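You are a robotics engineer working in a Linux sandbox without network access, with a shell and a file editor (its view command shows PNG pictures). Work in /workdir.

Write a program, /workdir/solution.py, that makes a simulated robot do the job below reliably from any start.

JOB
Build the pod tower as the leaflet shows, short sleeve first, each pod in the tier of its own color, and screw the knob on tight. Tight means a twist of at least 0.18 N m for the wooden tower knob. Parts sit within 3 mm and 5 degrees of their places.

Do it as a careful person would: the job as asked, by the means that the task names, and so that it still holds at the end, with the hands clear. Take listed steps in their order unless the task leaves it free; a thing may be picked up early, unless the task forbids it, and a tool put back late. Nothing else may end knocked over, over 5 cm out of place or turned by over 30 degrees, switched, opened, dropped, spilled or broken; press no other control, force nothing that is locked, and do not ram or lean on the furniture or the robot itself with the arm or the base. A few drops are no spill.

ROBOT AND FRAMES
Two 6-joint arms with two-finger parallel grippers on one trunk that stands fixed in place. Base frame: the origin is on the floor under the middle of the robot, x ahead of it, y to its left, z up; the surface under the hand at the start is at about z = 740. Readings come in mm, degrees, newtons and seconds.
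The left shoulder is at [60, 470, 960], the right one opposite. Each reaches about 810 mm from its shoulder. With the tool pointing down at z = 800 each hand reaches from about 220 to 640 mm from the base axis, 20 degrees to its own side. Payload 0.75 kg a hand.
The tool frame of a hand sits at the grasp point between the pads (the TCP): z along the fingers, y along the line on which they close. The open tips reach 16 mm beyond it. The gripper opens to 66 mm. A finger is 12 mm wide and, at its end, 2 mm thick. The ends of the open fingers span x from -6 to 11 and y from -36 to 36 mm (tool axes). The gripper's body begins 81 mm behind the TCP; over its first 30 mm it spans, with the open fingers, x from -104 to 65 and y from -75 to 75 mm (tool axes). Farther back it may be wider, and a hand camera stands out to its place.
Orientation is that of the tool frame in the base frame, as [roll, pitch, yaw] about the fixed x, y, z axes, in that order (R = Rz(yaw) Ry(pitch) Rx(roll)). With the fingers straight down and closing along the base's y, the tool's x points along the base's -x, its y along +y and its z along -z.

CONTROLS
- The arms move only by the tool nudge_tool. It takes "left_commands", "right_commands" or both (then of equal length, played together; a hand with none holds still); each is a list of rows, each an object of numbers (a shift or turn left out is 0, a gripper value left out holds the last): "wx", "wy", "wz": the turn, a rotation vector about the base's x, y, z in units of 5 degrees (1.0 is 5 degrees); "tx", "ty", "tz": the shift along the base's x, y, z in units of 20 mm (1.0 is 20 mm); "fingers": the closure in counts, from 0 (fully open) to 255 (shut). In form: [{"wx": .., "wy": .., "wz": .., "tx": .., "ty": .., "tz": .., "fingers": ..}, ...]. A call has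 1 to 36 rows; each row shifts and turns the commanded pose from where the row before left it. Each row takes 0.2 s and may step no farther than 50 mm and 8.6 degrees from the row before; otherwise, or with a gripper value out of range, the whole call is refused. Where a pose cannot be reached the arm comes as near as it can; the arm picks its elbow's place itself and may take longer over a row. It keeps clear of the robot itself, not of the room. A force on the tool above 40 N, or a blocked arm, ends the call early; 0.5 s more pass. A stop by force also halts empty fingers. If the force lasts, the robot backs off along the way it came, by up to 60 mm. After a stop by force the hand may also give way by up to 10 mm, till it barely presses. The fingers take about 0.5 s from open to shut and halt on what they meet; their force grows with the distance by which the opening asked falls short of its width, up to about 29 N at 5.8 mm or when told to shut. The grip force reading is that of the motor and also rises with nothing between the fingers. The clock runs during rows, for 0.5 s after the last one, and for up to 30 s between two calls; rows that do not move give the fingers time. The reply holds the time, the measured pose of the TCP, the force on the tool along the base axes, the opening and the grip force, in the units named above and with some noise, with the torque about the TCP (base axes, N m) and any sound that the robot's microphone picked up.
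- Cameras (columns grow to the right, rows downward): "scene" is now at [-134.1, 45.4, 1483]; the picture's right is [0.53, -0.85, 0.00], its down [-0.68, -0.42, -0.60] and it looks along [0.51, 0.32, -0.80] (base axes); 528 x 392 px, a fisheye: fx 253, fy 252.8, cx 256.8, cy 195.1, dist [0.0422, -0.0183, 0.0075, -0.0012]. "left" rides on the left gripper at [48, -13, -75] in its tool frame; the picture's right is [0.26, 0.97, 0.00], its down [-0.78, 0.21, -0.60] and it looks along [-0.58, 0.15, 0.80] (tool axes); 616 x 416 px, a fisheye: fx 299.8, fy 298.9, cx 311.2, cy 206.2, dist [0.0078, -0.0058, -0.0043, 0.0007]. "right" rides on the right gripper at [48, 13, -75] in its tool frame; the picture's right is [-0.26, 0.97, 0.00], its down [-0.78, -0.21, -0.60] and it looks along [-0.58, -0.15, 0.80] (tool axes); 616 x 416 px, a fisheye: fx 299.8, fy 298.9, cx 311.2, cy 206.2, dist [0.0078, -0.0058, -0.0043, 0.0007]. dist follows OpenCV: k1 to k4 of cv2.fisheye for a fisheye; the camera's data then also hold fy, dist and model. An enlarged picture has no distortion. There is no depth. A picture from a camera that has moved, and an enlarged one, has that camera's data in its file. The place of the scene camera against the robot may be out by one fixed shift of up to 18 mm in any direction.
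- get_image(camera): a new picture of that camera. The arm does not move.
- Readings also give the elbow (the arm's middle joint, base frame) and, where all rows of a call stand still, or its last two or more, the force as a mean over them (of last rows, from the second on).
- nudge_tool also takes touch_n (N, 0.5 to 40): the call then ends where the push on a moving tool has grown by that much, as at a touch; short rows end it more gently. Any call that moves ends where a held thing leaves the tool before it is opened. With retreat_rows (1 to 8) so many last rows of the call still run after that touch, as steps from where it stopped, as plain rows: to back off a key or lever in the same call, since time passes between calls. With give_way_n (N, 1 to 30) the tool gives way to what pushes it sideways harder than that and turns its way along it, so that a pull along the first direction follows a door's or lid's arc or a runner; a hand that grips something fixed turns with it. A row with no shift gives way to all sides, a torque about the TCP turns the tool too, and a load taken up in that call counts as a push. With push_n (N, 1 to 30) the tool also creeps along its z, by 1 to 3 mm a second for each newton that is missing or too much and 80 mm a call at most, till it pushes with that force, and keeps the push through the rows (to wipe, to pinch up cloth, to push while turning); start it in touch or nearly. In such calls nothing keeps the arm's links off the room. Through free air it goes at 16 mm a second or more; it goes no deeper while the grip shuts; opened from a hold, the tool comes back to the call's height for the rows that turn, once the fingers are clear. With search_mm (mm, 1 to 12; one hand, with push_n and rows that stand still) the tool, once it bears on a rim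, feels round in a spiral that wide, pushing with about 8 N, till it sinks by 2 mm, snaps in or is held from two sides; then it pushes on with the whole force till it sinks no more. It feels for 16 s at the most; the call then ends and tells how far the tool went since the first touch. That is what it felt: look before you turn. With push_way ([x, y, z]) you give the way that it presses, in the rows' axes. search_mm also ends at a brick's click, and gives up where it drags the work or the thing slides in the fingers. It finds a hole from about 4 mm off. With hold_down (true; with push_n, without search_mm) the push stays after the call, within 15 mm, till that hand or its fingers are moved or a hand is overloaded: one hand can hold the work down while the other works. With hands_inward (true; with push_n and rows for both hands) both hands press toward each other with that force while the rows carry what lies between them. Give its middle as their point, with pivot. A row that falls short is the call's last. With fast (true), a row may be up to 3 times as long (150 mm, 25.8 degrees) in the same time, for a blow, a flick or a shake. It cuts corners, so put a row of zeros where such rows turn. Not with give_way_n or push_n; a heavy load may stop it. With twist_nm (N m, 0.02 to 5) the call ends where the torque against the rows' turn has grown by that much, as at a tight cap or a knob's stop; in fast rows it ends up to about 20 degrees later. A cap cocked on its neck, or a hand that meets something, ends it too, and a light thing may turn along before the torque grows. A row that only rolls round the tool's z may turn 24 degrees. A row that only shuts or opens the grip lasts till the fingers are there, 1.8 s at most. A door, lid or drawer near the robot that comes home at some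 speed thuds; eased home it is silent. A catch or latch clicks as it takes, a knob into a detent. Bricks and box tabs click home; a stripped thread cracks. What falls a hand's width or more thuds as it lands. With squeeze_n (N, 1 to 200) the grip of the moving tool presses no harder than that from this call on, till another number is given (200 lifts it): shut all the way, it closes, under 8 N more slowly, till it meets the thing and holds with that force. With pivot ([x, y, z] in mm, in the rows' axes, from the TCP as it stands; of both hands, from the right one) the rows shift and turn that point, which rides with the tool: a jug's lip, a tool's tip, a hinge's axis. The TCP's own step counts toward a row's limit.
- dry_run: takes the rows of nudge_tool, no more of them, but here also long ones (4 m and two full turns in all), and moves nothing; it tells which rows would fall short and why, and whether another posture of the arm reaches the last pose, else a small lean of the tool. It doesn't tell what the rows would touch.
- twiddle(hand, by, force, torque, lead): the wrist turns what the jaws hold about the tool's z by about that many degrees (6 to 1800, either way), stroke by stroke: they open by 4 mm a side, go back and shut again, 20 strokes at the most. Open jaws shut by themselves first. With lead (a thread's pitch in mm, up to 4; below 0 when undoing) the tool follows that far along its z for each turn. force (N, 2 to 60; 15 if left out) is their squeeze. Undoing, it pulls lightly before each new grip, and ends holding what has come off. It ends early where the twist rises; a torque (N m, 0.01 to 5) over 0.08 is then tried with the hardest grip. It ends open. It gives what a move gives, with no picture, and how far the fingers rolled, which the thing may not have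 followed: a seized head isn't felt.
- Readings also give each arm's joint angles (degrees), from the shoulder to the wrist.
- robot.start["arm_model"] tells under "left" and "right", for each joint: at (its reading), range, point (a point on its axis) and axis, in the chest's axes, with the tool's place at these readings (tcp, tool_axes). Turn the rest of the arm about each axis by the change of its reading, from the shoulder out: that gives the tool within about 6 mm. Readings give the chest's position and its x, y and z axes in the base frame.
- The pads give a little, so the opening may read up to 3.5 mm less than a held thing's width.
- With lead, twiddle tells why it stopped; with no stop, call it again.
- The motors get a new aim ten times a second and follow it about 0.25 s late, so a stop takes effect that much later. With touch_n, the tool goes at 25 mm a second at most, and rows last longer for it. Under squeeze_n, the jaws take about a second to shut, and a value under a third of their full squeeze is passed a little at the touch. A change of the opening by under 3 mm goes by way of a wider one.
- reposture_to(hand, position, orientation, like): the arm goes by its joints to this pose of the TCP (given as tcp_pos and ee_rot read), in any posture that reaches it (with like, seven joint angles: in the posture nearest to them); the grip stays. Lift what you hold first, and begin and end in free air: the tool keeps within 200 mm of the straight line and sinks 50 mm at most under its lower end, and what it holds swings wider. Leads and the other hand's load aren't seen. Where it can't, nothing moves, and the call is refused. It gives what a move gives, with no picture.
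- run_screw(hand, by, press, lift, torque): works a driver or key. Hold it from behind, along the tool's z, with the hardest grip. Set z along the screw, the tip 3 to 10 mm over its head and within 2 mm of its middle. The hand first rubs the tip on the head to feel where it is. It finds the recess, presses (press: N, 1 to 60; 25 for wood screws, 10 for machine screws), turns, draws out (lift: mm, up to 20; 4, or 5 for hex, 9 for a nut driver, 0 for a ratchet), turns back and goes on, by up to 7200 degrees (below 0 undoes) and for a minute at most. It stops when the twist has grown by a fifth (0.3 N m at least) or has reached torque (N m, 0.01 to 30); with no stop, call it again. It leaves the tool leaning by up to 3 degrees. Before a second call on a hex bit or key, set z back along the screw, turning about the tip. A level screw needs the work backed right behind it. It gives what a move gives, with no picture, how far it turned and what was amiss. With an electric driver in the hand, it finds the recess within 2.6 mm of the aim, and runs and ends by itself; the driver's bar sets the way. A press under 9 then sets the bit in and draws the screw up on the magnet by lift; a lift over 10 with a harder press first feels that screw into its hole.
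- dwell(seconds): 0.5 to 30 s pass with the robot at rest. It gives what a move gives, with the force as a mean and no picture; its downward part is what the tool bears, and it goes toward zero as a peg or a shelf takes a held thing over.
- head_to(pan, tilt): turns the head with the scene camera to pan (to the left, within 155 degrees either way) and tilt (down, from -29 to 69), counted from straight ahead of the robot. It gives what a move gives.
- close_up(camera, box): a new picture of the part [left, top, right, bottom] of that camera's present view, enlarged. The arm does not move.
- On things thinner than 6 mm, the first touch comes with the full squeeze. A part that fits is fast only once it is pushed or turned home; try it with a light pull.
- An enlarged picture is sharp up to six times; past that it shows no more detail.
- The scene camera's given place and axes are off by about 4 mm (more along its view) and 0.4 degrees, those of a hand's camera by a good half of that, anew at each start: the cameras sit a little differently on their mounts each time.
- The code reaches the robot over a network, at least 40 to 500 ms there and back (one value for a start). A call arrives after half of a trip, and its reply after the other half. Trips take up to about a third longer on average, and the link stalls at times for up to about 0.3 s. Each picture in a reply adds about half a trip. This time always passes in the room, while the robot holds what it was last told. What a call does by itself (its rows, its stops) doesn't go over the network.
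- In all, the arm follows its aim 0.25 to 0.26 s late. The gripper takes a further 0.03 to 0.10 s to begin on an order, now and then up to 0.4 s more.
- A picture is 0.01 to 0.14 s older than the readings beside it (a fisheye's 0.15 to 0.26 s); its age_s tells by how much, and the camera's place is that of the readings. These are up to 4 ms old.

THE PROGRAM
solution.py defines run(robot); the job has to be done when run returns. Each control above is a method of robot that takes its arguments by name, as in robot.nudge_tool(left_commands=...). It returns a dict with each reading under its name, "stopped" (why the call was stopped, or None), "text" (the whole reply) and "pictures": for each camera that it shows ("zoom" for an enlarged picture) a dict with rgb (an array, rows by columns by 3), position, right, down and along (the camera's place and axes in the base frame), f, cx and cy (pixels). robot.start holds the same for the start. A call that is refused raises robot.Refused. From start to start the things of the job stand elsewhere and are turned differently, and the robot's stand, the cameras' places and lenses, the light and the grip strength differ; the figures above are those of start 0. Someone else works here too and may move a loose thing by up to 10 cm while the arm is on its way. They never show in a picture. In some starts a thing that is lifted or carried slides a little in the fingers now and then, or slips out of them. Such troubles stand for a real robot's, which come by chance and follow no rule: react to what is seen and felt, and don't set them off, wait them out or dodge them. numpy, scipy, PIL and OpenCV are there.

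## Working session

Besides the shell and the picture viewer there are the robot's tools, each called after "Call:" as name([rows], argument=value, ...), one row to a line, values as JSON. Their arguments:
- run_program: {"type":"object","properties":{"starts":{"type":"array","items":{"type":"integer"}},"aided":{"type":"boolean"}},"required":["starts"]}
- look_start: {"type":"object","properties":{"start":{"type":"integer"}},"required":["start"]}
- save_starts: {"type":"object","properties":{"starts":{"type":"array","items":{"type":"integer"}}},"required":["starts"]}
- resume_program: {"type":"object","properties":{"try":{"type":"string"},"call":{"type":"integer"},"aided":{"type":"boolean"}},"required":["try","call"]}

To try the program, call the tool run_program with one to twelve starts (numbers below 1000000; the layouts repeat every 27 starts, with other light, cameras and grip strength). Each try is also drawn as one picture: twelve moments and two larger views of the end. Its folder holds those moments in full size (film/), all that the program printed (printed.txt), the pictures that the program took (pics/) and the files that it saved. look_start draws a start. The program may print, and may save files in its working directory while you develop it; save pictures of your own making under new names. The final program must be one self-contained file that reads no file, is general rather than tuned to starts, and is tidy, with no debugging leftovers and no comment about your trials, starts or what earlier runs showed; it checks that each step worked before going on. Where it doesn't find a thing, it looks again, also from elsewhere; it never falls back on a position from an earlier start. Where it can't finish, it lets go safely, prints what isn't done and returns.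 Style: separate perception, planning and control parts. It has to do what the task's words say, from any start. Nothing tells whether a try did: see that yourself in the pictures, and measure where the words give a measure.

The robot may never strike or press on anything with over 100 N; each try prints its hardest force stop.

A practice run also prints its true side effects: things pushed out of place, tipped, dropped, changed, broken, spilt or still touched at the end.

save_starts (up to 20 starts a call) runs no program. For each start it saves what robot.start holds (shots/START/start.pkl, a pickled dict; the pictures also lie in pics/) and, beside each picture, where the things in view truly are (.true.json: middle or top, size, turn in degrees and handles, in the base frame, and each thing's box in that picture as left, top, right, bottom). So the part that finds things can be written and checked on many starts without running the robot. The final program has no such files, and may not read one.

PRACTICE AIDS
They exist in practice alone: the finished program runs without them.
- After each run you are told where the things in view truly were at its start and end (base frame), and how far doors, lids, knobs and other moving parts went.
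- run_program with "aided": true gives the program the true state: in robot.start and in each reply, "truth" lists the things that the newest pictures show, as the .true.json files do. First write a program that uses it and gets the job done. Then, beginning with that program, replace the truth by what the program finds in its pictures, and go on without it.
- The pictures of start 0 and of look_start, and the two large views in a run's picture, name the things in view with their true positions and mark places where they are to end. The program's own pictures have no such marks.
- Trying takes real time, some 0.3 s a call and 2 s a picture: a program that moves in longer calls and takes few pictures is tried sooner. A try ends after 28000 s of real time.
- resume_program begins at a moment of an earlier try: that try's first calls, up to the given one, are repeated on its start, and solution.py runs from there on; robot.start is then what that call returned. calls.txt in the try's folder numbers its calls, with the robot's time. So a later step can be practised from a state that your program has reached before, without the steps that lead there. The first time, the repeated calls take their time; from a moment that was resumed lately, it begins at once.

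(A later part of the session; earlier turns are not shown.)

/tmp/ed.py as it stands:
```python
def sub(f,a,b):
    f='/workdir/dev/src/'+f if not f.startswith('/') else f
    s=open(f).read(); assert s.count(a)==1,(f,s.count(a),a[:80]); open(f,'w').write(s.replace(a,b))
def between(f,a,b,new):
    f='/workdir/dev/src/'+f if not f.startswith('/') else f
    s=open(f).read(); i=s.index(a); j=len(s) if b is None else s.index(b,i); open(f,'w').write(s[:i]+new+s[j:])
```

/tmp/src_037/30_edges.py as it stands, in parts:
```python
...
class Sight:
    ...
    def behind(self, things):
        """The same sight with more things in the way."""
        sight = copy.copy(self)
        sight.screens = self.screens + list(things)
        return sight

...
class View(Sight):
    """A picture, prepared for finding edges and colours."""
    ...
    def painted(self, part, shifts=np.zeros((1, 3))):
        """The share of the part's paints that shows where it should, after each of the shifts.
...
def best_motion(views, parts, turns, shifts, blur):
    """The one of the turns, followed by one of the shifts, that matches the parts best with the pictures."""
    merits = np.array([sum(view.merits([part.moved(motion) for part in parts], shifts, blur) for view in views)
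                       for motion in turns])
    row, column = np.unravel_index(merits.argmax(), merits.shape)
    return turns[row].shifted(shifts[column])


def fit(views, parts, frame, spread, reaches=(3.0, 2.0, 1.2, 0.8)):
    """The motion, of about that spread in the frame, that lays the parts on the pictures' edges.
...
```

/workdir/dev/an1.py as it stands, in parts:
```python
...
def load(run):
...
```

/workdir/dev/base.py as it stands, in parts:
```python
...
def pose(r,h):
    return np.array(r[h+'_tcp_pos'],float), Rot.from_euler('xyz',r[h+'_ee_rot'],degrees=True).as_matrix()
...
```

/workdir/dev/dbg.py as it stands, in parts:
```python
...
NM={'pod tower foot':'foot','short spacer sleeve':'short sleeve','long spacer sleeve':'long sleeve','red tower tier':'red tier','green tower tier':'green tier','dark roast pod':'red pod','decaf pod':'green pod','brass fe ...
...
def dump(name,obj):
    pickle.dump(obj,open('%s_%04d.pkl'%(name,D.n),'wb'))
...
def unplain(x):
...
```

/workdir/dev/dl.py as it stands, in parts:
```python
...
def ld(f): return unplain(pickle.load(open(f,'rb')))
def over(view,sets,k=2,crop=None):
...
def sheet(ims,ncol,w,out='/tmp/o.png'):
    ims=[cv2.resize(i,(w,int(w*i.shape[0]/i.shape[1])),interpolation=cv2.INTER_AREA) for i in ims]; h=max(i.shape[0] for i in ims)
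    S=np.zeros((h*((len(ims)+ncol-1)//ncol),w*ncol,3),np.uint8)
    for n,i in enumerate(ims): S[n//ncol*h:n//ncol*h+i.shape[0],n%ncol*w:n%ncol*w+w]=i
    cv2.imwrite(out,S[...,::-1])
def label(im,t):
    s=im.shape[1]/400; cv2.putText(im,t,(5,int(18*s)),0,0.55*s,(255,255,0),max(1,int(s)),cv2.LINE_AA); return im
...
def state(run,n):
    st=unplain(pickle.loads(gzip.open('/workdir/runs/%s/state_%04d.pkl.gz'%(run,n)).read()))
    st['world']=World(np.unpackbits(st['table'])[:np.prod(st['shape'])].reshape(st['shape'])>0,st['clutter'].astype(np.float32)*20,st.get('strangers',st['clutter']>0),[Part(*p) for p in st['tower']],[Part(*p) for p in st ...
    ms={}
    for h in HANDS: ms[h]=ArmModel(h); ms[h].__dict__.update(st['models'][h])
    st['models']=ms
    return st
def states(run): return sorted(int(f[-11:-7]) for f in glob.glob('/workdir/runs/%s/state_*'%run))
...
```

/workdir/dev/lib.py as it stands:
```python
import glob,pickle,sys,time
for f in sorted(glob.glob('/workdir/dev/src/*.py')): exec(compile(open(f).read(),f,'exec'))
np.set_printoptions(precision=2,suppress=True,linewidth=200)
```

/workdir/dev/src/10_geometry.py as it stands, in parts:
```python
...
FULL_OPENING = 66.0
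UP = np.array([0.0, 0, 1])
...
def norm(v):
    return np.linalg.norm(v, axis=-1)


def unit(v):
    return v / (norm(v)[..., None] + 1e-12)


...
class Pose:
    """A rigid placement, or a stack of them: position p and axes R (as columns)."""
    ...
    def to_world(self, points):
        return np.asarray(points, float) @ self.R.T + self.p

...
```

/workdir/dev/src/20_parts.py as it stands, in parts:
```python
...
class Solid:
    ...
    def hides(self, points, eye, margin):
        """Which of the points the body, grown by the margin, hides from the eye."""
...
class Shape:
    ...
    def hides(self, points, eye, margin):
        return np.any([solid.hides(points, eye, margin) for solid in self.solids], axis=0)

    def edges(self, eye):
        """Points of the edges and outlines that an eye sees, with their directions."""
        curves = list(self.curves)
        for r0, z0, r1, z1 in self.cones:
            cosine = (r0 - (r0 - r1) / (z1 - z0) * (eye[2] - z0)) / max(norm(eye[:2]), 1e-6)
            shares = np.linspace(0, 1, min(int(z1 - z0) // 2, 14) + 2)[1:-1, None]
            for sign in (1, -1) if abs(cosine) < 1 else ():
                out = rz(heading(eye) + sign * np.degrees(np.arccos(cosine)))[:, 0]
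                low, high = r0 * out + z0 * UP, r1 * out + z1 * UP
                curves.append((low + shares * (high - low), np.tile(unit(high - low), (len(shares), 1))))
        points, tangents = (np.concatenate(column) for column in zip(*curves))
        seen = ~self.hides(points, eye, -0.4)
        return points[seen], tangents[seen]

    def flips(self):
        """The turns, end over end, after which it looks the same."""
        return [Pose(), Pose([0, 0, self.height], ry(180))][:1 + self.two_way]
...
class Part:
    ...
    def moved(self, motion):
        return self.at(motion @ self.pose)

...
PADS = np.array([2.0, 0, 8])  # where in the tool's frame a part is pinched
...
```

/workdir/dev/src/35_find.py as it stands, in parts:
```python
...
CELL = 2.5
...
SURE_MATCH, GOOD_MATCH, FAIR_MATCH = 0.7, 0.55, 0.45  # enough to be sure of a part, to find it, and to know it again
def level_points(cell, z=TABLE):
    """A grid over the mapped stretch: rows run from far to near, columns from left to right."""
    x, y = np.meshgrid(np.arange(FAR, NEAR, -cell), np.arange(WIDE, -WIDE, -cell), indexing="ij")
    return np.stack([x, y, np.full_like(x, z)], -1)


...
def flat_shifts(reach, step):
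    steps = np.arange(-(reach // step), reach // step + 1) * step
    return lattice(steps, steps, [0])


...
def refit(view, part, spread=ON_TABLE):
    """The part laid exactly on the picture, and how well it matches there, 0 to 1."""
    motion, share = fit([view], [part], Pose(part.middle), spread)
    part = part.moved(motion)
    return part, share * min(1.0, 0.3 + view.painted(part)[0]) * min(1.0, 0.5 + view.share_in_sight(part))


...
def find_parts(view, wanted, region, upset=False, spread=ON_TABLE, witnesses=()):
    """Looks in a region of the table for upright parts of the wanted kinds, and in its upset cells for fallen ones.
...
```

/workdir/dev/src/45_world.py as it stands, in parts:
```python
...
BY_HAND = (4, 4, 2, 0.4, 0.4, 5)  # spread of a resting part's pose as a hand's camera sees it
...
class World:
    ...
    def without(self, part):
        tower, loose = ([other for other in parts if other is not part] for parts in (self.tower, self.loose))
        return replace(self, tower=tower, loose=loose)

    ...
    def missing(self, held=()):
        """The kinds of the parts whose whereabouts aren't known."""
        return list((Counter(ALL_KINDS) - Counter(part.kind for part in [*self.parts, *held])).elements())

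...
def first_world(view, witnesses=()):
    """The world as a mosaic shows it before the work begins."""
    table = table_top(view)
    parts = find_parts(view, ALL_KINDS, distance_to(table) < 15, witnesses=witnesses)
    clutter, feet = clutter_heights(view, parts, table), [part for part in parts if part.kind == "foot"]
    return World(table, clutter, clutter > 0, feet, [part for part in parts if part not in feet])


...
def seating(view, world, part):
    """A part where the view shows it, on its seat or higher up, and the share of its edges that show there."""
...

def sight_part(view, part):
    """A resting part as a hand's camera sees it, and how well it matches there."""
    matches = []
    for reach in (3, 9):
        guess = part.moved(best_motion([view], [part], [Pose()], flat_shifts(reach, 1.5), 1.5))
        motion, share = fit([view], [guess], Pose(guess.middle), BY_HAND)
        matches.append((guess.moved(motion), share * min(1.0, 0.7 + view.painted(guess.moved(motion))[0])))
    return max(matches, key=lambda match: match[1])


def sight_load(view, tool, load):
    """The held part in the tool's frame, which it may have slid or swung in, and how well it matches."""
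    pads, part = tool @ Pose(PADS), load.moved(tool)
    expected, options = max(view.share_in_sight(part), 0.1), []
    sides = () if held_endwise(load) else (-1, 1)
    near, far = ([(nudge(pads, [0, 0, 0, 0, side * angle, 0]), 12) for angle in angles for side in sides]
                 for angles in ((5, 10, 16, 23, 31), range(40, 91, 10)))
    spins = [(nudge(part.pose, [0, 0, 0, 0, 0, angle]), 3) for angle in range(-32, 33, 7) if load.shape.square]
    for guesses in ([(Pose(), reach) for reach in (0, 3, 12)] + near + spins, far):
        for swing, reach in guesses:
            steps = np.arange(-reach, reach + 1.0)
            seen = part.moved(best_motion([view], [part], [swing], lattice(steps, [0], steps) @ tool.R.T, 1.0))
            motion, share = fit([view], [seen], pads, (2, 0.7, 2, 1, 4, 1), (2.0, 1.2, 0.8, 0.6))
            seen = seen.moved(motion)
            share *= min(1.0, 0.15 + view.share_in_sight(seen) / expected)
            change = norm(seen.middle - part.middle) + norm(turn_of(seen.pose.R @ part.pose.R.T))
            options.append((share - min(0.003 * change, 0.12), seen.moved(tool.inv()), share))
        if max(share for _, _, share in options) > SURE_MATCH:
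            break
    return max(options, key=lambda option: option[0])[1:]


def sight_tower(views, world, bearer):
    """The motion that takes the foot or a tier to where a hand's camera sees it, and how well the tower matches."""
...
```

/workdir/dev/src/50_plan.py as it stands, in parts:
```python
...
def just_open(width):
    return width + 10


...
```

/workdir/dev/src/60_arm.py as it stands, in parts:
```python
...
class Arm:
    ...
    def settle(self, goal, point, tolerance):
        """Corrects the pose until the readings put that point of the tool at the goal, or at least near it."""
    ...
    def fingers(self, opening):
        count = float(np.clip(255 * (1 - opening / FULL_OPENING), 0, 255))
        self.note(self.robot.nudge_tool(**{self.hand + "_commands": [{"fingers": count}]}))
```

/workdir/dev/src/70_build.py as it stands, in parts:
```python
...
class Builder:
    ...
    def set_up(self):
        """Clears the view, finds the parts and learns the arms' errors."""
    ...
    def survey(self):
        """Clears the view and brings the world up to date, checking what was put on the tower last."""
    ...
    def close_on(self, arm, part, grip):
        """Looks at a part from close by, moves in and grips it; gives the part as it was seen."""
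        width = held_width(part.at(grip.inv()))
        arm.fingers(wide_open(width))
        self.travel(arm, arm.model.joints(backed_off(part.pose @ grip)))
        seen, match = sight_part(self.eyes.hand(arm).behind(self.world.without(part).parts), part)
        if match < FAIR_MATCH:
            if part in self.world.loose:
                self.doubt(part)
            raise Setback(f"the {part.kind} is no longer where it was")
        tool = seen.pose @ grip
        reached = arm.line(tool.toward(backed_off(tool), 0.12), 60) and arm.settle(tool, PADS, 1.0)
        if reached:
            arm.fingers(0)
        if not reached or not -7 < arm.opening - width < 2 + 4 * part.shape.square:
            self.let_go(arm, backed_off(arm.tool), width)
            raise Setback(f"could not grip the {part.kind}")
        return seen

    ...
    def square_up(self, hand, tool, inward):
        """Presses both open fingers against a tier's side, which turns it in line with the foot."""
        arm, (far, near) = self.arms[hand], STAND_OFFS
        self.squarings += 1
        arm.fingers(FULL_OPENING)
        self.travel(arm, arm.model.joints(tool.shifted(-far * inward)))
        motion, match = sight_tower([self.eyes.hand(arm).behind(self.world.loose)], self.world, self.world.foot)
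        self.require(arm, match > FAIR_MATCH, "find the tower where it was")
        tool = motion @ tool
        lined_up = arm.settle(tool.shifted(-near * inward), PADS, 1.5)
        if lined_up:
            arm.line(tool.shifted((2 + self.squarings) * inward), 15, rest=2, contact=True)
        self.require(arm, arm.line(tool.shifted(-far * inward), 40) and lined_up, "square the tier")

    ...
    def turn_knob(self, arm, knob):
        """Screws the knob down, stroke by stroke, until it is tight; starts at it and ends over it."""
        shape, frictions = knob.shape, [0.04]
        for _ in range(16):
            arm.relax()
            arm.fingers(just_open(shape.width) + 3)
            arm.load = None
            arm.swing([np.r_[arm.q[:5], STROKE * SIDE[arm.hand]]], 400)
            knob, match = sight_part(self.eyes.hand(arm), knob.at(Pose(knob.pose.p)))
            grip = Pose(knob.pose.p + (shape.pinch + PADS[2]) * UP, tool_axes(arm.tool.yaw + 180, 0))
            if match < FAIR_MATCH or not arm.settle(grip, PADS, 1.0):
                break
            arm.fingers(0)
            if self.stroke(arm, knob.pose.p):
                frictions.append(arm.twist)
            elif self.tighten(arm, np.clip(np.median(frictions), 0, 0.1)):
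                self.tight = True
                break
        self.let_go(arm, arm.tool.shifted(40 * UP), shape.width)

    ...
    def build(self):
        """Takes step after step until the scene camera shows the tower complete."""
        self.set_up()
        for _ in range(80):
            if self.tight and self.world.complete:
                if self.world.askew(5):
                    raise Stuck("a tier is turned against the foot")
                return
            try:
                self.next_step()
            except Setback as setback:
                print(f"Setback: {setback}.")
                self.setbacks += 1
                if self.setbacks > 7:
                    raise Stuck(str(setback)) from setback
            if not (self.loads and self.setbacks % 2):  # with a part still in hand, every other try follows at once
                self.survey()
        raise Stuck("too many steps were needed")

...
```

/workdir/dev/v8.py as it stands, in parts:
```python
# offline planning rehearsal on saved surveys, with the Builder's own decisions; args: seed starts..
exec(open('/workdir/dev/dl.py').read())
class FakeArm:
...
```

View /tmp/o.png

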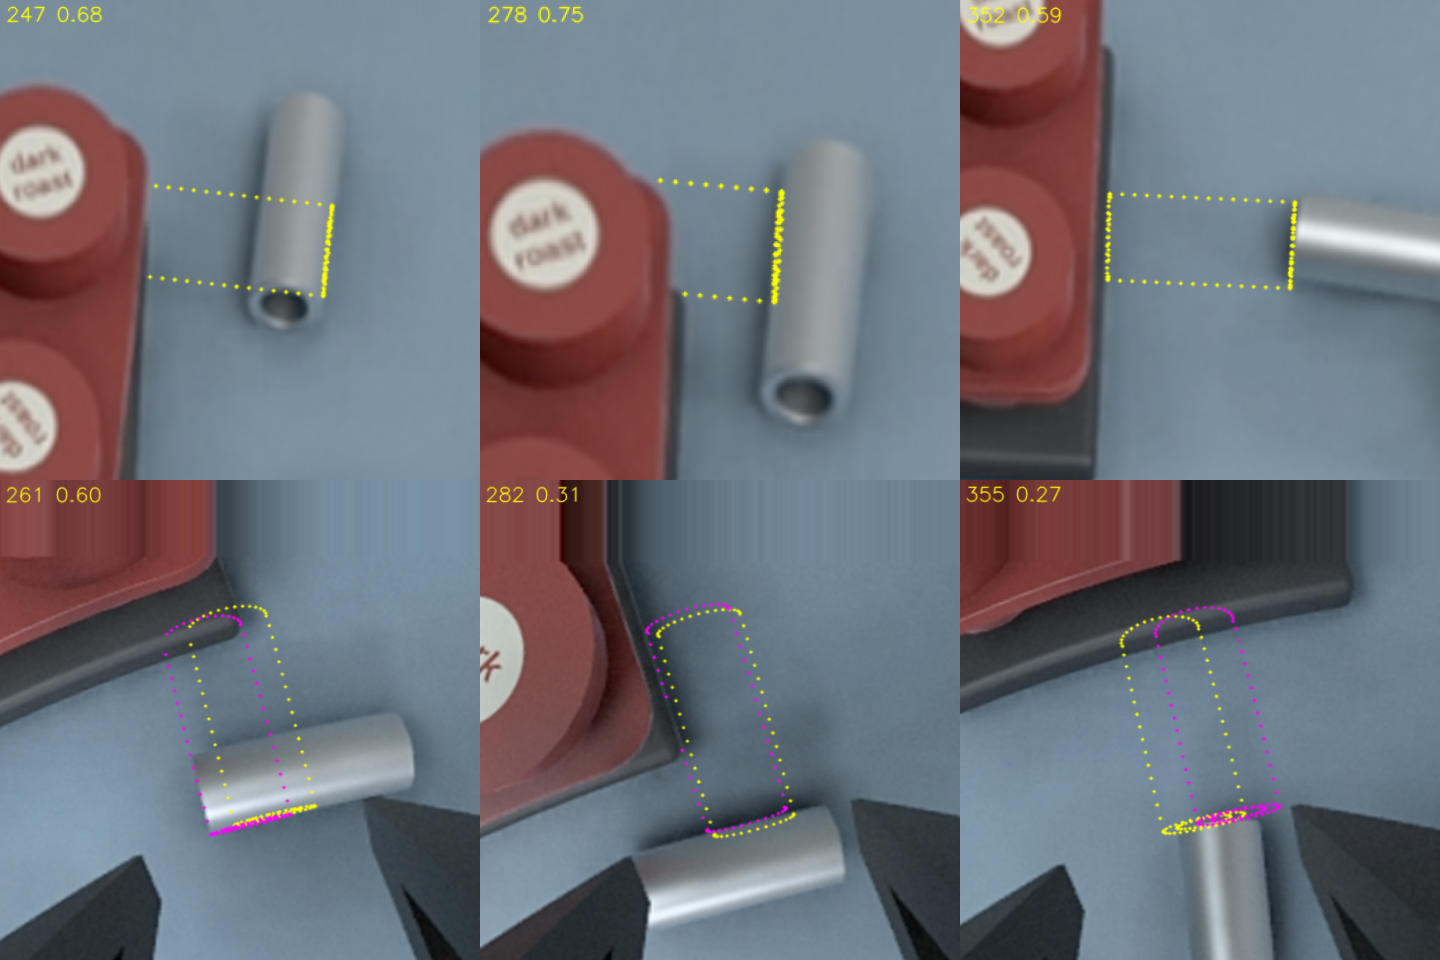

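```bash
cd /workdir; rm -rf /tmp/src_039; cp -r dev/src /tmp/src_039; cat > /tmp/e4.py <<'EOF'
exec(open('/tmp/ed.py').read())
sub('20_parts.py','''        """Points of the edges and outlines that an eye sees, with their directions."""''','''        """Points of the edges and outlines that an eye sees, with their directions; fewer where they crowd."""''')
sub('20_parts.py','''        seen = ~self.hides(points, eye, -0.4)
        return points[seen], tangents[seen]
''','''        seen = ~self.hides(points, eye, -0.4)
        rays = unit(points[seen] - eye)
        seen[seen] = np.tril(rays @ rays.T > np.cos(1.5 / norm(eye)), -1).sum(1) < 2
        return points[seen], tangents[seen]
''')
sub('70_build.py','''        self.set_up()
        for _ in range(80):''','''        self.set_up()
        looked = True
        for _ in range(80):''')
sub('70_build.py','''            if not (self.loads and self.setbacks % 2):  # with a part still in hand, every other try follows at once
                self.survey()
''','''            looked = not (looked and self.loads)  # with a part still in hand, every other try follows at once
            if looked:
                self.survey()
''')
EOF
python3 /tmp/e4.py; cat > /tmp/t32.py <<'EOF'
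# regression of the hand-camera fits: args src-dir out
import sys,glob,pickle
src=sys.argv[1]
exec(open('/workdir/dev/dl.py').read())
for f in sorted(glob.glob(src+'/*.py'))[:6]: exec(compile(open(f).read(),f,'exec'))
out={}
for f in sorted(glob.glob('runs/03[7-9]*/part_*.pkl')):
    (v,p),r,truth=ld(f); s,m=sight_part(v,p); out[f]=(p.kind,s.middle,m,p.pose.lean)
for f in sorted(glob.glob('runs/03[7-9]*/load_*.pkl'))[::2]:
    g=f.replace('load_','tower_')
    if not os.path.exists(g): continue
    (v,tool,load),r,truth=ld(f); a,_,_=ld(g); w,bearer=a[1],a[2]
    l,ml=sight_load(v,tool,load); m,mt=sight_tower(*a); p=l.moved(tool)
    tf=sorted([t for t in truth if NM.get(t['name'])==l.kind],key=lambda t:norm(p.middle-t['centre'])); ft=[t for t in truth if NM.get(t['name'])==bearer.kind]
    if not tf or not ft: continue
    top=m.to_world(bearer.pose.to_world([0,0,bearer.shape.height])); terr=top-[*ft[0]['centre'][:2],top[2]]
    out[f]=(l.kind,p.middle-tf[0]['centre']-terr,ml,mt)
pickle.dump(out,open(sys.argv[2],'wb'))
EOF
ls dev/src; (timeout 570 python3 /tmp/t32.py /tmp/src_039 /tmp/r_old.pkl & timeout 570 python3 /tmp/t32.py dev/src /tmp/r_new.pkl; wait); cat > /tmp/t33.py <<'EOF'
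import pickle,numpy as np
np.set_printoptions(precision=2,suppress=True,linewidth=200)
a,b=(pickle.load(open(f,'rb')) for f in ('/tmp/r_old.pkl','/tmp/r_new.pkl'))
K=lambda k:k.replace('red ','').replace('green ','')
for kind in sorted({K(v[0]) for v in a.values()}):
    fs=[f for f in a if 'part_' in f and K(a[f][0])==kind]
    print('part',kind,len(fs),'match',np.median([a[f][2] for f in fs]).round(2),np.median([b[f][2] for f in fs]).round(2),'diff',np.sort([np.linalg.norm(a[f][1]-b[f][1]) for f in fs])[-3:])
    for f in fs:
        if min(a[f][2],b[f][2])<0.65 and max(a[f][2],b[f][2])>0.3: print('    ',f,'%.2f %.2f lean %.0f'%(a[f][2],b[f][2],a[f][3]))
    fs=[f for f in a if 'load_' in f and K(a[f][0])==kind]
    for d in (a,b) if fs else ():
        e=np.array([np.hypot(*d[f][1][:2]) for f in fs]); print('  load',len(fs),'rms %.2f max %.2f'%(np.sqrt((e**2).mean()),e.max()),'min matches %.2f %.2f'%(min(d[f][2] for f in fs),min(d[f][3] for f in fs)))
EOF
python3 /tmp/t33.py
```

```text
00_head.py
10_geometry.py
20_parts.py
30_edges.py
35_find.py
40_calib.py
45_world.py
50_plan.py
55_site.py
60_arm.py
70_build.py
part ferrule 26 match 0.87 0.86 diff [0.34 0.36 0.46]
  load 11 rms 1.01 max 2.80 min matches 0.68 0.64
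  load 11 rms 0.81 max 1.86 min matches 0.81 0.64
part foot 17 match 0.85 0.85 diff [0.   0.   0.03]
part knob 147 match 0.87 0.85 diff [3.44 3.77 5.69]
     runs/039_start144/part_0519.pkl 0.87 0.44 lean 0
     runs/039_start144/part_0537.pkl 0.46 0.49 lean 0
     runs/039_start144/part_0546.pkl 0.51 0.45 lean 0
     runs/039_start144/part_0556.pkl 0.45 0.49 lean 0
  load 10 rms 0.80 max 1.24 min matches 0.82 0.59
  load 10 rms 0.80 max 1.36 min matches 0.80 0.59
part long sleeve 33 match 0.84 0.85 diff [0.55 3.19 3.59]
     runs/039_start146/part_0384.pkl 0.57 0.73 lean 89
     runs/039_start148/part_0261.pkl 0.60 0.42 lean 90
     runs/039_start148/part_0282.pkl 0.31 0.36 lean 90
     runs/039_start148/part_0355.pkl 0.27 0.32 lean 90
     runs/039_start148/part_0376.pkl 0.63 0.72 lean 90
  load 9 rms 1.08 max 1.95 min matches 0.87 0.64
  load 9 rms 0.99 max 1.49 min matches 0.87 0.66
part pod 174 match 0.92 0.92 diff [0.36 0.57 0.76]
     runs/039_start147/part_0313.pkl 0.61 0.67 lean 75
  load 72 rms 1.14 max 2.51 min matches 0.80 0.61
  load 72 rms 1.15 max 2.54 min matches 0.79 0.58
part short sleeve 26 match 0.84 0.86 diff [0.43 0.45 0.87]
     runs/039_start146/part_0185.pkl 0.62 0.55 lean 90
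     runs/039_start146/part_0211.pkl 0.72 0.64 lean 90
  load 10 rms 1.36 max 2.37 min matches 0.81 0.60
  load 10 rms 1.52 max 2.67 min matches 0.83 0.60
part tier 45 match 0.84 0.86 diff [0.04 0.08 0.2 ]
  load 20 rms 0.86 max 2.02 min matches 0.69 0.48
  load 20 rms 0.80 max 1.51 min matches 0.73 0.52
```

```bash
cd /workdir; grep "sight_part knob" runs/039_start144/log.txt | cut -c1-140; cat > /tmp/t31.py <<'EOF'
exec(open('/workdir/dev/dl.py').read())
ims=[]
for f in sorted(glob.glob('runs/039_start144/part_05*.pkl'))[:6]:
    (v,p),r,truth=ld(f); r2=sight_part(v,p)
    ims.append(label(over(v,[([p],(255,255,0)),([r2[0]],(255,0,255))],3,60),'%s %.2f %.2f paint %.2f'%(f[-8:-4],r[1],r2[1],v.painted(r2[0])[0])))
sheet(ims,3,480)
EOF
python3 /tmp/t31.py
```

```text
 112   296   sight_part knob@[ 436.7 -106.5  740. ] => 0.88 moved [ 0.6 -0.3 -1. ] err [-1.7  1.2 -1. ] 
 471   996   sight_part knob@[440.  420.5 740. ] => 0.93 moved [-0.4  0.6 -0.4] err [-3.4  3.1 -0.4] 
 484  1024   sight_part knob@[466.5 348.7 740. ] => 0.87 moved [-0.6 -0.  -0.2] err [-4.1  1.7 -0.2] 
 508  1071     sight_part knob@[368.3  46.8 901.1] => 0.90 moved [ 0.4  0.4 -0.3] err [-3.3  1.2 -0.1] 
 519  1100     sight_part knob@[368.7  47.2 900.9] => 0.87 moved [ 0.2 -0.4 -0.7] err [-3.1  0.8  0.1] 
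 527  1126     sight_part knob@[368.9  46.8 900.1] => 0.86 moved [-0.1  0.2 -0.8] err [-3.3  1.1  0.3] 
 537  1154     sight_part knob@[368.7  47.1 899.3] => 0.46 moved [ 0.6 -1.7  1.3] err [-2.7 -0.6  2.6] 
 546  1180     sight_part knob@[369.3  45.4 900.6] => 0.51 moved [ 0.1 -0.9  0.6] err [-2.6 -0.5  4.3] 
 556  1208     sight_part knob@[369.4  44.5 901.3] => 0.45 moved [ 1.1 -2.7  1.4] err [-1.5 -3.2  5.7] 
 578  1251     sight_part knob@[370.6  41.8 902.7] => 0.11 moved [ 6.5 -8.5 -0.1] err [-17.9  10.3  -4.5] lean 0.0/11 
 592  1285     sight_part knob@[369.6  31.9 895.4] => 0.86 moved [-1.1 -0.1  0.6] err [-3.5  1.8  0. ] 
```

View /tmp/o.png

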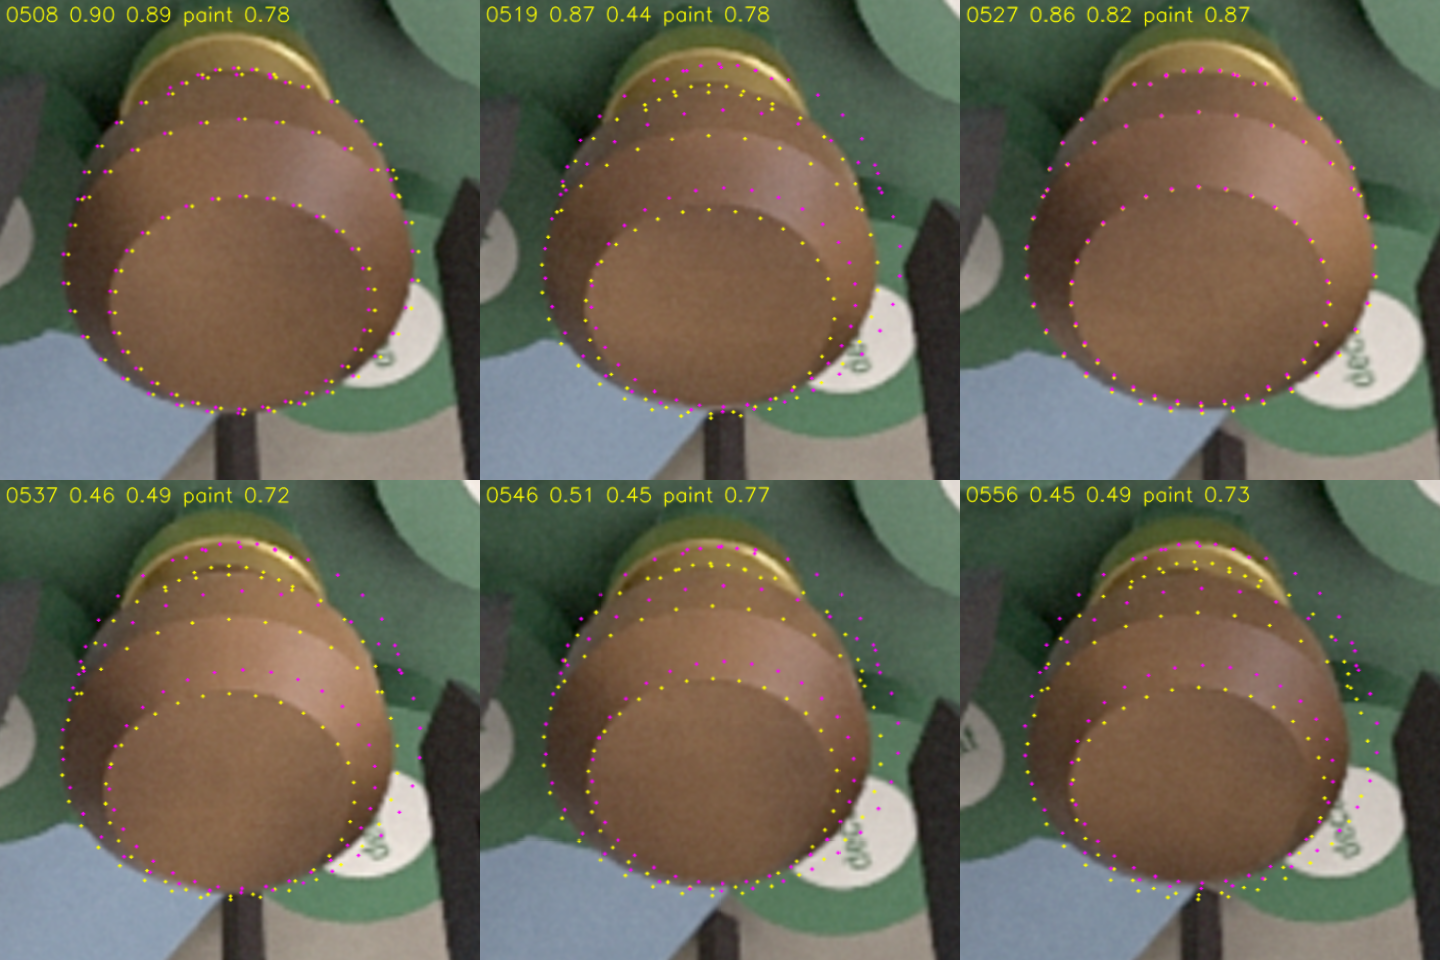

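```bash
cd /workdir; sed -n '/ 556  1208/,$p' runs/039_start144/log.txt | cut -c1-150 | grep -v fingers | head -50; cat > /tmp/t34.py <<'EOF'
exec(open('/workdir/dev/dl.py').read())
def cands(view,part):
    out={}
    for reach,rise in itertools.product((0,3,9),(0,-3,3)):
        guess = part.moved(best_motion([view], [part], [Pose()], flat_shifts(reach, 1.5)+rise*UP, 1.5))
        for name,reaches in (('w',(3,2,1.2,.8)),('n',(1.2,1.0,.8))):
            motion, share = fit([view], [guess], Pose(guess.middle), BY_HAND, reaches); s=guess.moved(motion)
            out[reach,rise,name]=(share * min(1.0, 0.7 + view.painted(s)[0]),s.middle)
    return out
R={}
for f in sorted(glob.glob('runs/03[1-9]*/part_*.pkl'))[int(sys.argv[1])::2]:
    x=pickle.load(open(f,'rb'))
    if x[0][1][1]!='knob' and hash(f)%4 and x[0][1][2][2][2,2]>0.9: continue
    (v,p),r,truth=unplain(x); t=sorted([t for t in truth if NM.get(t['name'])==p.kind],key=lambda t:norm(p.middle-t['centre']))
    R[f]=(p.kind,p.middle,cands(v,p),t and np.array(t[0]['centre']),p.pose.lean)
pickle.dump(R,open('/tmp/c%s.pkl'%sys.argv[1],'wb'))
EOF
(timeout 570 python3 /tmp/t34.py 0 & timeout 570 python3 /tmp/t34.py 1; wait); cat > /tmp/t35.py <<'EOF'
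import pickle,numpy as np,itertools
np.set_printoptions(precision=2,suppress=True,linewidth=200)
R={**pickle.load(open('/tmp/c0.pkl','rb')),**pickle.load(open('/tmp/c1.pkl','rb'))}
V={'now':[(3,0,'w'),(9,0,'w')],'+n':list(itertools.product((3,9),(0,),'wn')),'n':list(itertools.product((3,9),(0,),'n')),'+0':list(itertools.product((0,3,9),(0,),'wn')),'rise n':list(itertools.product((3,9),(0,-3,3),'n')),'all':list(itertools.product((3,9),(0,-3,3),'wn'))}
for grp,sel in (('stud knob',lambda r:r[0]=='knob' and r[1][2]>880),('others',lambda r:not(r[0]=='knob' and r[1][2]>880) and r[0]!='foot')):
    rs=[r for r in R.values() if sel(r) and len(r[3]) and np.linalg.norm(r[1]-r[3])<15]; print(grp,len(rs))
    for k,keys in V.items():
        b=[max(((r[2][c][0]-0.01*abs(c[1]),r[2][c][1]) for c in keys),key=lambda x:x[0]) for r in rs]
        m=np.array([x[0] for x in b]); z=np.array([x[1][2]-r[3][2] for x,r in zip(b,rs)])
        print('  %-7s'%k,'match',np.sort(m)[:6],'med %.2f'%np.median(m),'z mean %.2f sd %.2f'%(z.mean(),z.std()),np.sort(abs(z))[-4:])
EOF
python3 /tmp/t35.py
```

```text
 556  1208     sight_part knob@[369.4  44.5 901.3] => 0.45 moved [ 1.1 -2.7  1.4] err [-1.5 -3.2  5.7] 
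 558  1210     settle  => True miss [-0.3 -0.4  0.7] 
 560  1221       STOP stopped in row 36 (left hand): the torque grew by the amount asked; the commanded pose is now the measured one
 560  1221     stroke  => False twist -0.24 q5 -114 z 933.1 
 561  1222       creep q5 -113.6 twist 0.16
 562  1224       creep q5 -113.8 twist 0.27
 563  1225       creep q5 -115.2 twist 0.26
 564  1226       creep q5 -117.0 twist 0.26
 565  1228       creep q5 -119.2 twist 0.24
 566  1229       creep q5 -121.1 twist 0.28
 567  1230       creep q5 -123.3 twist 0.32
 568  1232       creep q5 -126.8 twist 0.18
 569  1233       creep q5 -130.5 twist 0.19
 570  1234       creep q5 -134.2 twist 0.23
 571  1236       creep q5 -136.6 twist 0.41
 572  1237       creep q5 -138.8 twist 0.07
 573  1238       creep q5 -143.3 twist 0.14
 573  1238     tighten  => False twist 0.14 q5 -143 z 932.9 
 578  1251     sight_part knob@[370.6  41.8 902.7] => 0.11 moved [ 6.5 -8.5 -0.1] err [-17.9  10.3  -4.5] lean 0.0/11 
 585  1263   seating  => 0.78 moved [-0.2 -0.1 -0.6] yaw -0.0 err [-2.7  1.9 -0.6] 
 585  1263 survey  => tower 15 loose 0 missing [] | foot err [-2.4  1.9  0. ] yaw 0.2 skews ['2.1/1.0', '-2.0/-1.0'] (7s)
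 585  1263 resume_knob 
 588  1282   turn_knob left knob@[369.6  31.9 895.4]
 592  1285     sight_part knob@[369.6  31.9 895.4] => 0.86 moved [-1.1 -0.1  0.6] err [-3.5  1.8  0. ] 
 595  1288     settle  => True miss [-0.  -0.2  0.1] 
 597  1291       STOP stopped in row 2 (left hand): the torque grew by the amount asked; the commanded pose is now the measured one
 597  1291     stroke  => False twist -0.37 q5 158 z 928.0 
 598  1292       creep q5 157.9 twist 0.10
 599  1294       creep q5 157.7 twist 0.16
 600  1295       creep q5 157.1 twist 0.32
 601  1296       creep q5 155.8 twist 0.28
 602  1298       creep q5 154.3 twist 0.32
 603  1299       creep q5 153.0 twist 0.34
 604  1300       creep q5 152.6 twist 0.30
 605  1302       creep q5 151.0 twist 0.40
 606  1303       creep q5 150.5 twist 0.31
 606  1303     tighten  => True twist 0.31 q5 151 z 928.0 
 613  1314   seating  => 0.79 moved [-0.2  0.1 -0.5] yaw 0.0 err [-2.8  2.1 -0.5] 
 613  1314 survey  => tower 15 loose 0 missing [] | foot err [-2.6  1.9  0. ] yaw 0.7 skews ['1.4/1.0', '-2.8/-2.0'] (2s)
 613  1314 END real 1875 cpu 107 mem 384
stud knob 201
  now     match [0.42 0.44 0.45 0.48 0.49 0.49] med 0.85 z mean 0.37 sd 1.00 [5.15 5.94 6.04 6.71]
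  +n      match [0.42 0.44 0.45 0.48 0.49 0.49] med 0.85 z mean 0.37 sd 1.00 [5.15 5.94 6.04 6.71]
  n       match [0.3  0.31 0.31 0.36 0.36 0.36] med 0.84 z mean 0.47 sd 0.99 [4.44 4.5  4.74 4.91]
  +0      match [0.76 0.77 0.78 0.78 0.78 0.78] med 0.85 z mean 0.22 sd 0.50 [1.34 1.36 1.52 1.61]
  rise n  match [0.47 0.75 0.77 0.77 0.77 0.78] med 0.84 z mean 0.27 sd 0.70 [1.61 1.9  2.36 6.57]
  all     match [0.49 0.77 0.77 0.78 0.78 0.78] med 0.85 z mean 0.29 sd 0.67 [1.61 1.75 1.9  6.04]
others 227
  now     match [0.55 0.63 0.64 0.66 0.67 0.72] med 0.89 z mean 0.02 sd 0.89 [2.11 2.13 2.2  2.33]
  +n      match [0.63 0.64 0.66 0.66 0.67 0.72] med 0.89 z mean 0.01 sd 0.88 [2.11 2.13 2.2  2.33]
  n       match [0.3  0.53 0.6  0.62 0.66 0.66] med 0.89 z mean 0.01 sd 0.88 [2.13 2.13 2.17 2.33]
  +0      match [0.63 0.64 0.66 0.67 0.67 0.72] med 0.89 z mean 0.01 sd 0.89 [2.11 2.13 2.2  2.33]
  rise n  match [0.6  0.62 0.66 0.66 0.68 0.69] med 0.89 z mean -0.01 sd 0.96 [2.7  2.75 2.8  2.91]
  all     match [0.64 0.66 0.67 0.69 0.69 0.72] med 0.89 z mean 0.02 sd 0.93 [2.33 2.65 2.73 2.87]
```

```bash
cd /workdir; cat > /tmp/e5.py <<'EOF'
exec(open('/tmp/ed.py').read())
between('45_world.py','def sight_part(','def sight_load(','''def sight_part(view, part):
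    """A resting part as a hand's camera sees it, and how well it matches there."""
    options = []
    for reach, rise in ((0, 0), (3, 0), (9, 0), (3, -3), (3, 3)):
        guess = part.moved(best_motion([view], [part], [Pose()], flat_shifts(reach, 1.5) + rise * UP, 1.5))
        for reaches in ((3.0, 2.0, 1.2, 0.8), (1.2, 1.0, 0.8)):
            motion, share = fit([view], [guess], Pose(guess.middle), BY_HAND, reaches)
            share *= min(1.0, 0.7 + view.painted(guess.moved(motion))[0])
            options.append((share - 0.02 * abs(rise), guess.moved(motion), share))
    return max(options, key=lambda option: option[0])[1:]


''')
sub('70_build.py','arm.fingers(just_open(shape.width) + 3)','arm.fingers(FULL_OPENING)')
sub('70_build.py','if match < FAIR_MATCH or not arm.settle(grip, PADS, 1.0):','if match < GOOD_MATCH or not arm.settle(grip, PADS, 1.0):')
EOF
python3 /tmp/e5.py; cat > /tmp/t36.py <<'EOF'
exec(open('/workdir/dev/dl.py').read())
# all sight_part cases where the part was NOT where expected: the match must stay low; and low matches where it was
for f in sorted(glob.glob('runs/03[0-9]*/part_*.pkl'))[int(sys.argv[1])::2]:
    x=pickle.load(open(f,'rb'))
    if x[1][1]>0.76: continue
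    (v,p),r,truth=unplain(x); t=sorted([t for t in truth if NM.get(t['name'])==p.kind],key=lambda t:norm(p.middle-t['centre']))
    s,m=sight_part(v,p); print(f[5:-4],p.kind,'lean %.0f old %.2f new %.2f'%(p.pose.lean,r[1],m),t and 'off %.0f'%norm((s.middle-t[0]['centre'])[:2]),t and 'dz %.1f'%(s.middle-t[0]['centre'])[2])
EOF
(python3 /tmp/t36.py 0 > /tmp/a0.txt & python3 /tmp/t36.py 1 > /tmp/a1.txt; wait); cat /tmp/a0.txt /tmp/a1.txt | awk '{for(i=1;i<=NF;i++) if($i=="new") print $(i+1), $0}' | sort -n | cut -d' ' -f2- | head -48
```

```text
032_start115/part_0484 knob lean 135 old 0.00 new 0.00 off 120 dz -138.5
031_start109/part_0200 red pod lean 0 old 0.02 new 0.03 off 86 dz 0.8
032_start118/part_0173 red pod lean 0 old 0.02 new 0.03 off 72 dz 0.2
036_start128/part_0434 green pod lean 0 old 0.04 new 0.04 off 86 dz -0.2
032_start119/part_0257 red pod lean 0 old 0.05 new 0.05 off 57 dz 0.1
037_start131/part_0095 green pod lean 0 old 0.05 new 0.05 off 49 dz 0.1
038_start140/part_0173 red tier lean 0 old 0.05 new 0.05 off 77 dz 0.7
036_start126/part_0055 green pod lean 0 old 0.04 new 0.06 off 72 dz -0.0
031_start110/part_0364 green pod lean 0 old 0.06 new 0.08 off 90 dz 0.5
037_start133/part_0438 green pod lean 0 old 0.07 new 0.08 off 84 dz -1.0
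039_start146/part_0346 red pod lean 0 old 0.10 new 0.10 off 70 dz -0.3
039_start144/part_0578 knob lean 0 old 0.11 new 0.17 off 20 dz -4.4
039_start148/part_0355 long sleeve lean 90 old 0.27 new 0.35 off 55 dz 0.2
039_start148/part_0282 long sleeve lean 90 old 0.31 new 0.36 off 40 dz 0.5
039_start148/part_0261 long sleeve lean 90 old 0.60 new 0.43 off 23 dz -0.1
039_start146/part_0211 short sleeve lean 90 old 0.72 new 0.64 off 6 dz 0.1
031_start112/part_0089 short sleeve lean 0 old 0.65 new 0.65 off 4 dz -0.9
039_start146/part_0185 short sleeve lean 90 old 0.62 new 0.66 off 6 dz 0.3
032_start117/part_0358 long sleeve lean 4 old 0.67 new 0.67 off 4 dz -1.0
039_start147/part_0313 red pod lean 75 old 0.61 new 0.67 off 3 dz 0.3
032_start118/part_0133 short sleeve lean 0 old 0.43 new 0.70 off 2 dz 1.9
032_start116/part_0367 red pod lean 90 old 0.57 new 0.72 off 2 dz 2.7
039_start146/part_0578 ferrule lean 90 old 0.67 new 0.72 off 7 dz 0.2
038_start137/part_0128 short sleeve lean 0 old 0.76 new 0.73 off 5 dz -0.7
039_start146/part_0384 long sleeve lean 89 old 0.57 new 0.73 off 6 dz 0.3
037_start134/part_0255 red pod lean 0 old 0.73 new 0.74 off 3 dz 1.5
032_start118/part_0056 long sleeve lean 0 old 0.72 new 0.75 off 4 dz -0.7
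036_start126/part_0293 long sleeve lean 0 old 0.75 new 0.75 off 2 dz -0.7
038_start137/part_0237 red pod lean 0 old 0.74 new 0.75 off 4 dz 1.2
036_start130/part_0203 short sleeve lean 0 old 0.76 new 0.76 off 4 dz -0.4
037_start132/part_0177 short sleeve lean 0 old 0.75 new 0.76 off 5 dz -1.0
037_start133/part_0171 short sleeve lean 0 old 0.75 new 0.76 off 6 dz -0.4
038_start139/part_0090 short sleeve lean 0 old 0.75 new 0.76 off 2 dz -0.6
031_start113/part_0117 foot lean 0 old 0.76 new 0.78 off 2 dz -0.5
036_start128/part_0146 short sleeve lean 0 old 0.76 new 0.78 off 2 dz -1.3
039_start147/part_0362 long sleeve lean 90 old 0.66 new 0.78 off 3 dz -0.5
032_start118/part_0311 red pod lean 75 old 0.75 new 0.79 off 4 dz 0.3
039_start145/part_0389 green pod lean 0 old 0.75 new 0.79 off 6 dz 0.9
039_start144/part_0537 knob lean 0 old 0.46 new 0.80 off 3 dz 0.3
039_start148/part_0376 long sleeve lean 90 old 0.63 new 0.80 off 1 dz -0.8
032_start116/part_0071 short sleeve lean 0 old 0.71 new 0.83 off 3 dz -0.8
038_start140/part_0090 short sleeve lean 0 old 0.73 new 0.85 off 1 dz -2.7
036_start129/part_0547 ferrule lean 0 old 0.32 new 0.86 off 2 dz 0.6
039_start144/part_0556 knob lean 0 old 0.45 new 0.87 off 4 dz -0.1
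036_start129/part_0540 ferrule lean 0 old 0.36 new 0.89 off 2 dz 1.0
039_start144/part_0546 knob lean 0 old 0.51 new 0.90 off 4 dz 0.7
```

```bash
cd /workdir; cat > /tmp/e6.py <<'EOF'
exec(open('/tmp/ed.py').read())
sub('70_build.py','''        if match < FAIR_MATCH:
            if part in self.world.loose:''','''        if match < GOOD_MATCH:
            if part in self.world.loose:''')
EOF
python3 /tmp/e6.py; cat > /tmp/t37.py <<'EOF'
import sys,glob,pickle
src=sys.argv[1]
exec(open('/workdir/dev/dl.py').read())
for f in sorted(glob.glob(src+'/*.py'))[:7]: exec(compile(open(f).read(),f,'exec'))
out={}
for run in sorted(glob.glob('runs/03[1-9]_*')):
    run=run[5:]; seen=[]; ntower=1
    for i,n in enumerate(states(run)):
        st=state(run,n)
        if 'scene' not in st or not st.get('truth'): break
        w=st['world']; truth=[t for t in st['truth'] if t['name'] in NM]; v=None
        if i==0 and run>'036':
            v=View(st['scene']); w0=first_world(v)
            out[run,n,'first']=(w0.missing(),[p.kind for p in w0.parts if all(NM[t['name']]!=p.kind or norm((p.middle-t['centre'])[:2])>15 for t in truth)])
        for t in truth:
            k=NM[t['name']]; c=np.array(t['centre'])
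            if 60<t.get('tilt',0)<150 and 740<c[2]<765 and all(norm(c-s)>8 for s in seen):
                seen.append(c); v=v or View(st['scene']); sight=v.behind([p for p in w.parts if not(p.kind==k and (norm(p.middle-c)<20 or 'pod' not in k))])
                f=find_parts(sight,[k],w.table&(norm(level_points(CELL)-c)<150),True)
                out[run,n,'fallen',k]=f and (round(refit(sight,f[0])[1],2),round(norm(f[0].middle-c)))
        if len(w.tower)>ntower and run>'037':
            ntower=len(w.tower); v=v or View(st['scene']); top=w.tower[-1]
            out[run,n,'seat',top.kind]=seating(v,w.without(top),top)[1]
pickle.dump(out,open(sys.argv[2],'wb'))
EOF
(timeout 575 python3 /tmp/t37.py /tmp/src_039 /tmp/s_old.pkl & timeout 575 python3 /tmp/t37.py dev/src /tmp/s_new.pkl; wait); cat > /tmp/t38.py <<'EOF'
import pickle,numpy as np
np.set_printoptions(precision=2,suppress=True,linewidth=200)
a,b=(pickle.load(open(f,'rb')) for f in ('/tmp/s_old.pkl','/tmp/s_new.pkl'))
for k in a:
    if k[2]=='first' and (any(a[k]) or any(b[k])): print(k,a[k],b[k])
for k in a:
    if k[2]=='fallen': print(k[0][9:],k[1],k[3],*[x and (float(x[0]),x[1]) for x in (a[k],b[k])])
for kind in sorted({k[3] for k in a if k[2]=='seat'}):
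    print(kind,*[np.sort([d[k] for k in a if k[2:]==('seat',kind)])[:3] for d in (a,b)])
EOF
python3 /tmp/t38.py
```

```text
('036_start122', 53, 'first') ([], ['long sleeve']) ([], ['long sleeve'])
('036_start128', 54, 'first') ([], ['short sleeve', 'long sleeve']) ([], ['short sleeve', 'long sleeve'])
('036_start130', 50, 'first') ([], ['short sleeve', 'long sleeve']) ([], ['short sleeve', 'long sleeve'])
('037_start132', 50, 'first') (['short sleeve'], []) (['short sleeve'], [])
('037_start133', 50, 'first') (['long sleeve'], ['short sleeve']) (['long sleeve'], ['short sleeve'])
('037_start134', 47, 'first') (['long sleeve'], ['short sleeve']) (['long sleeve'], ['short sleeve'])
('038_start141', 51, 'first') ([], ['short sleeve']) ([], [])
('039_start148', 48, 'first') (['long sleeve'], ['short sleeve']) (['long sleeve'], ['short sleeve'])
112 332 green pod (0.91, 4) (0.91, 4)
115 213 red pod (0.77, 6) (0.79, 6)
116 390 red pod (0.7, 2) (0.71, 2)
117 499 green pod (0.73, 3) (0.73, 3)
118 170 long sleeve (0.9, 38) (0.9, 38)
118 188 red pod (0.79, 4) (0.8, 4)
119 159 green pod (0.71, 4) (0.69, 5)
119 324 red pod (0.91, 6) (0.9, 6)
128 68 red pod (0.89, 2) (0.89, 2)
140 309 red pod (0.75, 1) (0.8, 1)
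145 362 green pod (0.9, 4) (0.88, 4)
146 100 long sleeve (0.62, 8) (0.73, 7)
146 100 knob (0.74, 7) (0.76, 7)
146 181 short sleeve (0.59, 7) (0.59, 7)
146 208 short sleeve (0.69, 6) (0.66, 6)
146 466 green pod (0.91, 6) (0.91, 6)
146 574 ferrule (0.77, 8) (0.77, 8)
147 309 red pod (0.94, 3) (0.93, 3)
147 359 long sleeve (0.65, 5) (0.55, 5)
148 247 long sleeve (0.68, 19) (0.67, 1)
148 278 long sleeve (0.75, 38) (0.65, 1)
148 320 long sleeve (0.59, 1) (0.6, 1)
148 352 long sleeve (0.59, 54) (0.66, 1)
ferrule [0.79 0.8  0.82] [0.79 0.79 0.81]
green pod [0.85 0.85 0.87] [0.86 0.89 0.89]
green tier [0.78 0.83 0.83] [0.77 0.84 0.84]
knob [0.71 0.72 0.75] [0.71 0.74 0.74]
long sleeve [0.78 0.83 0.84] [0.76 0.83 0.84]
red pod [0.82 0.87 0.87] [0.87 0.88 0.89]
red tier [0.81 0.83 0.84] [0.81 0.83 0.84]
short sleeve [0.72 0.75 0.76] [0.71 0.74 0.76]
```

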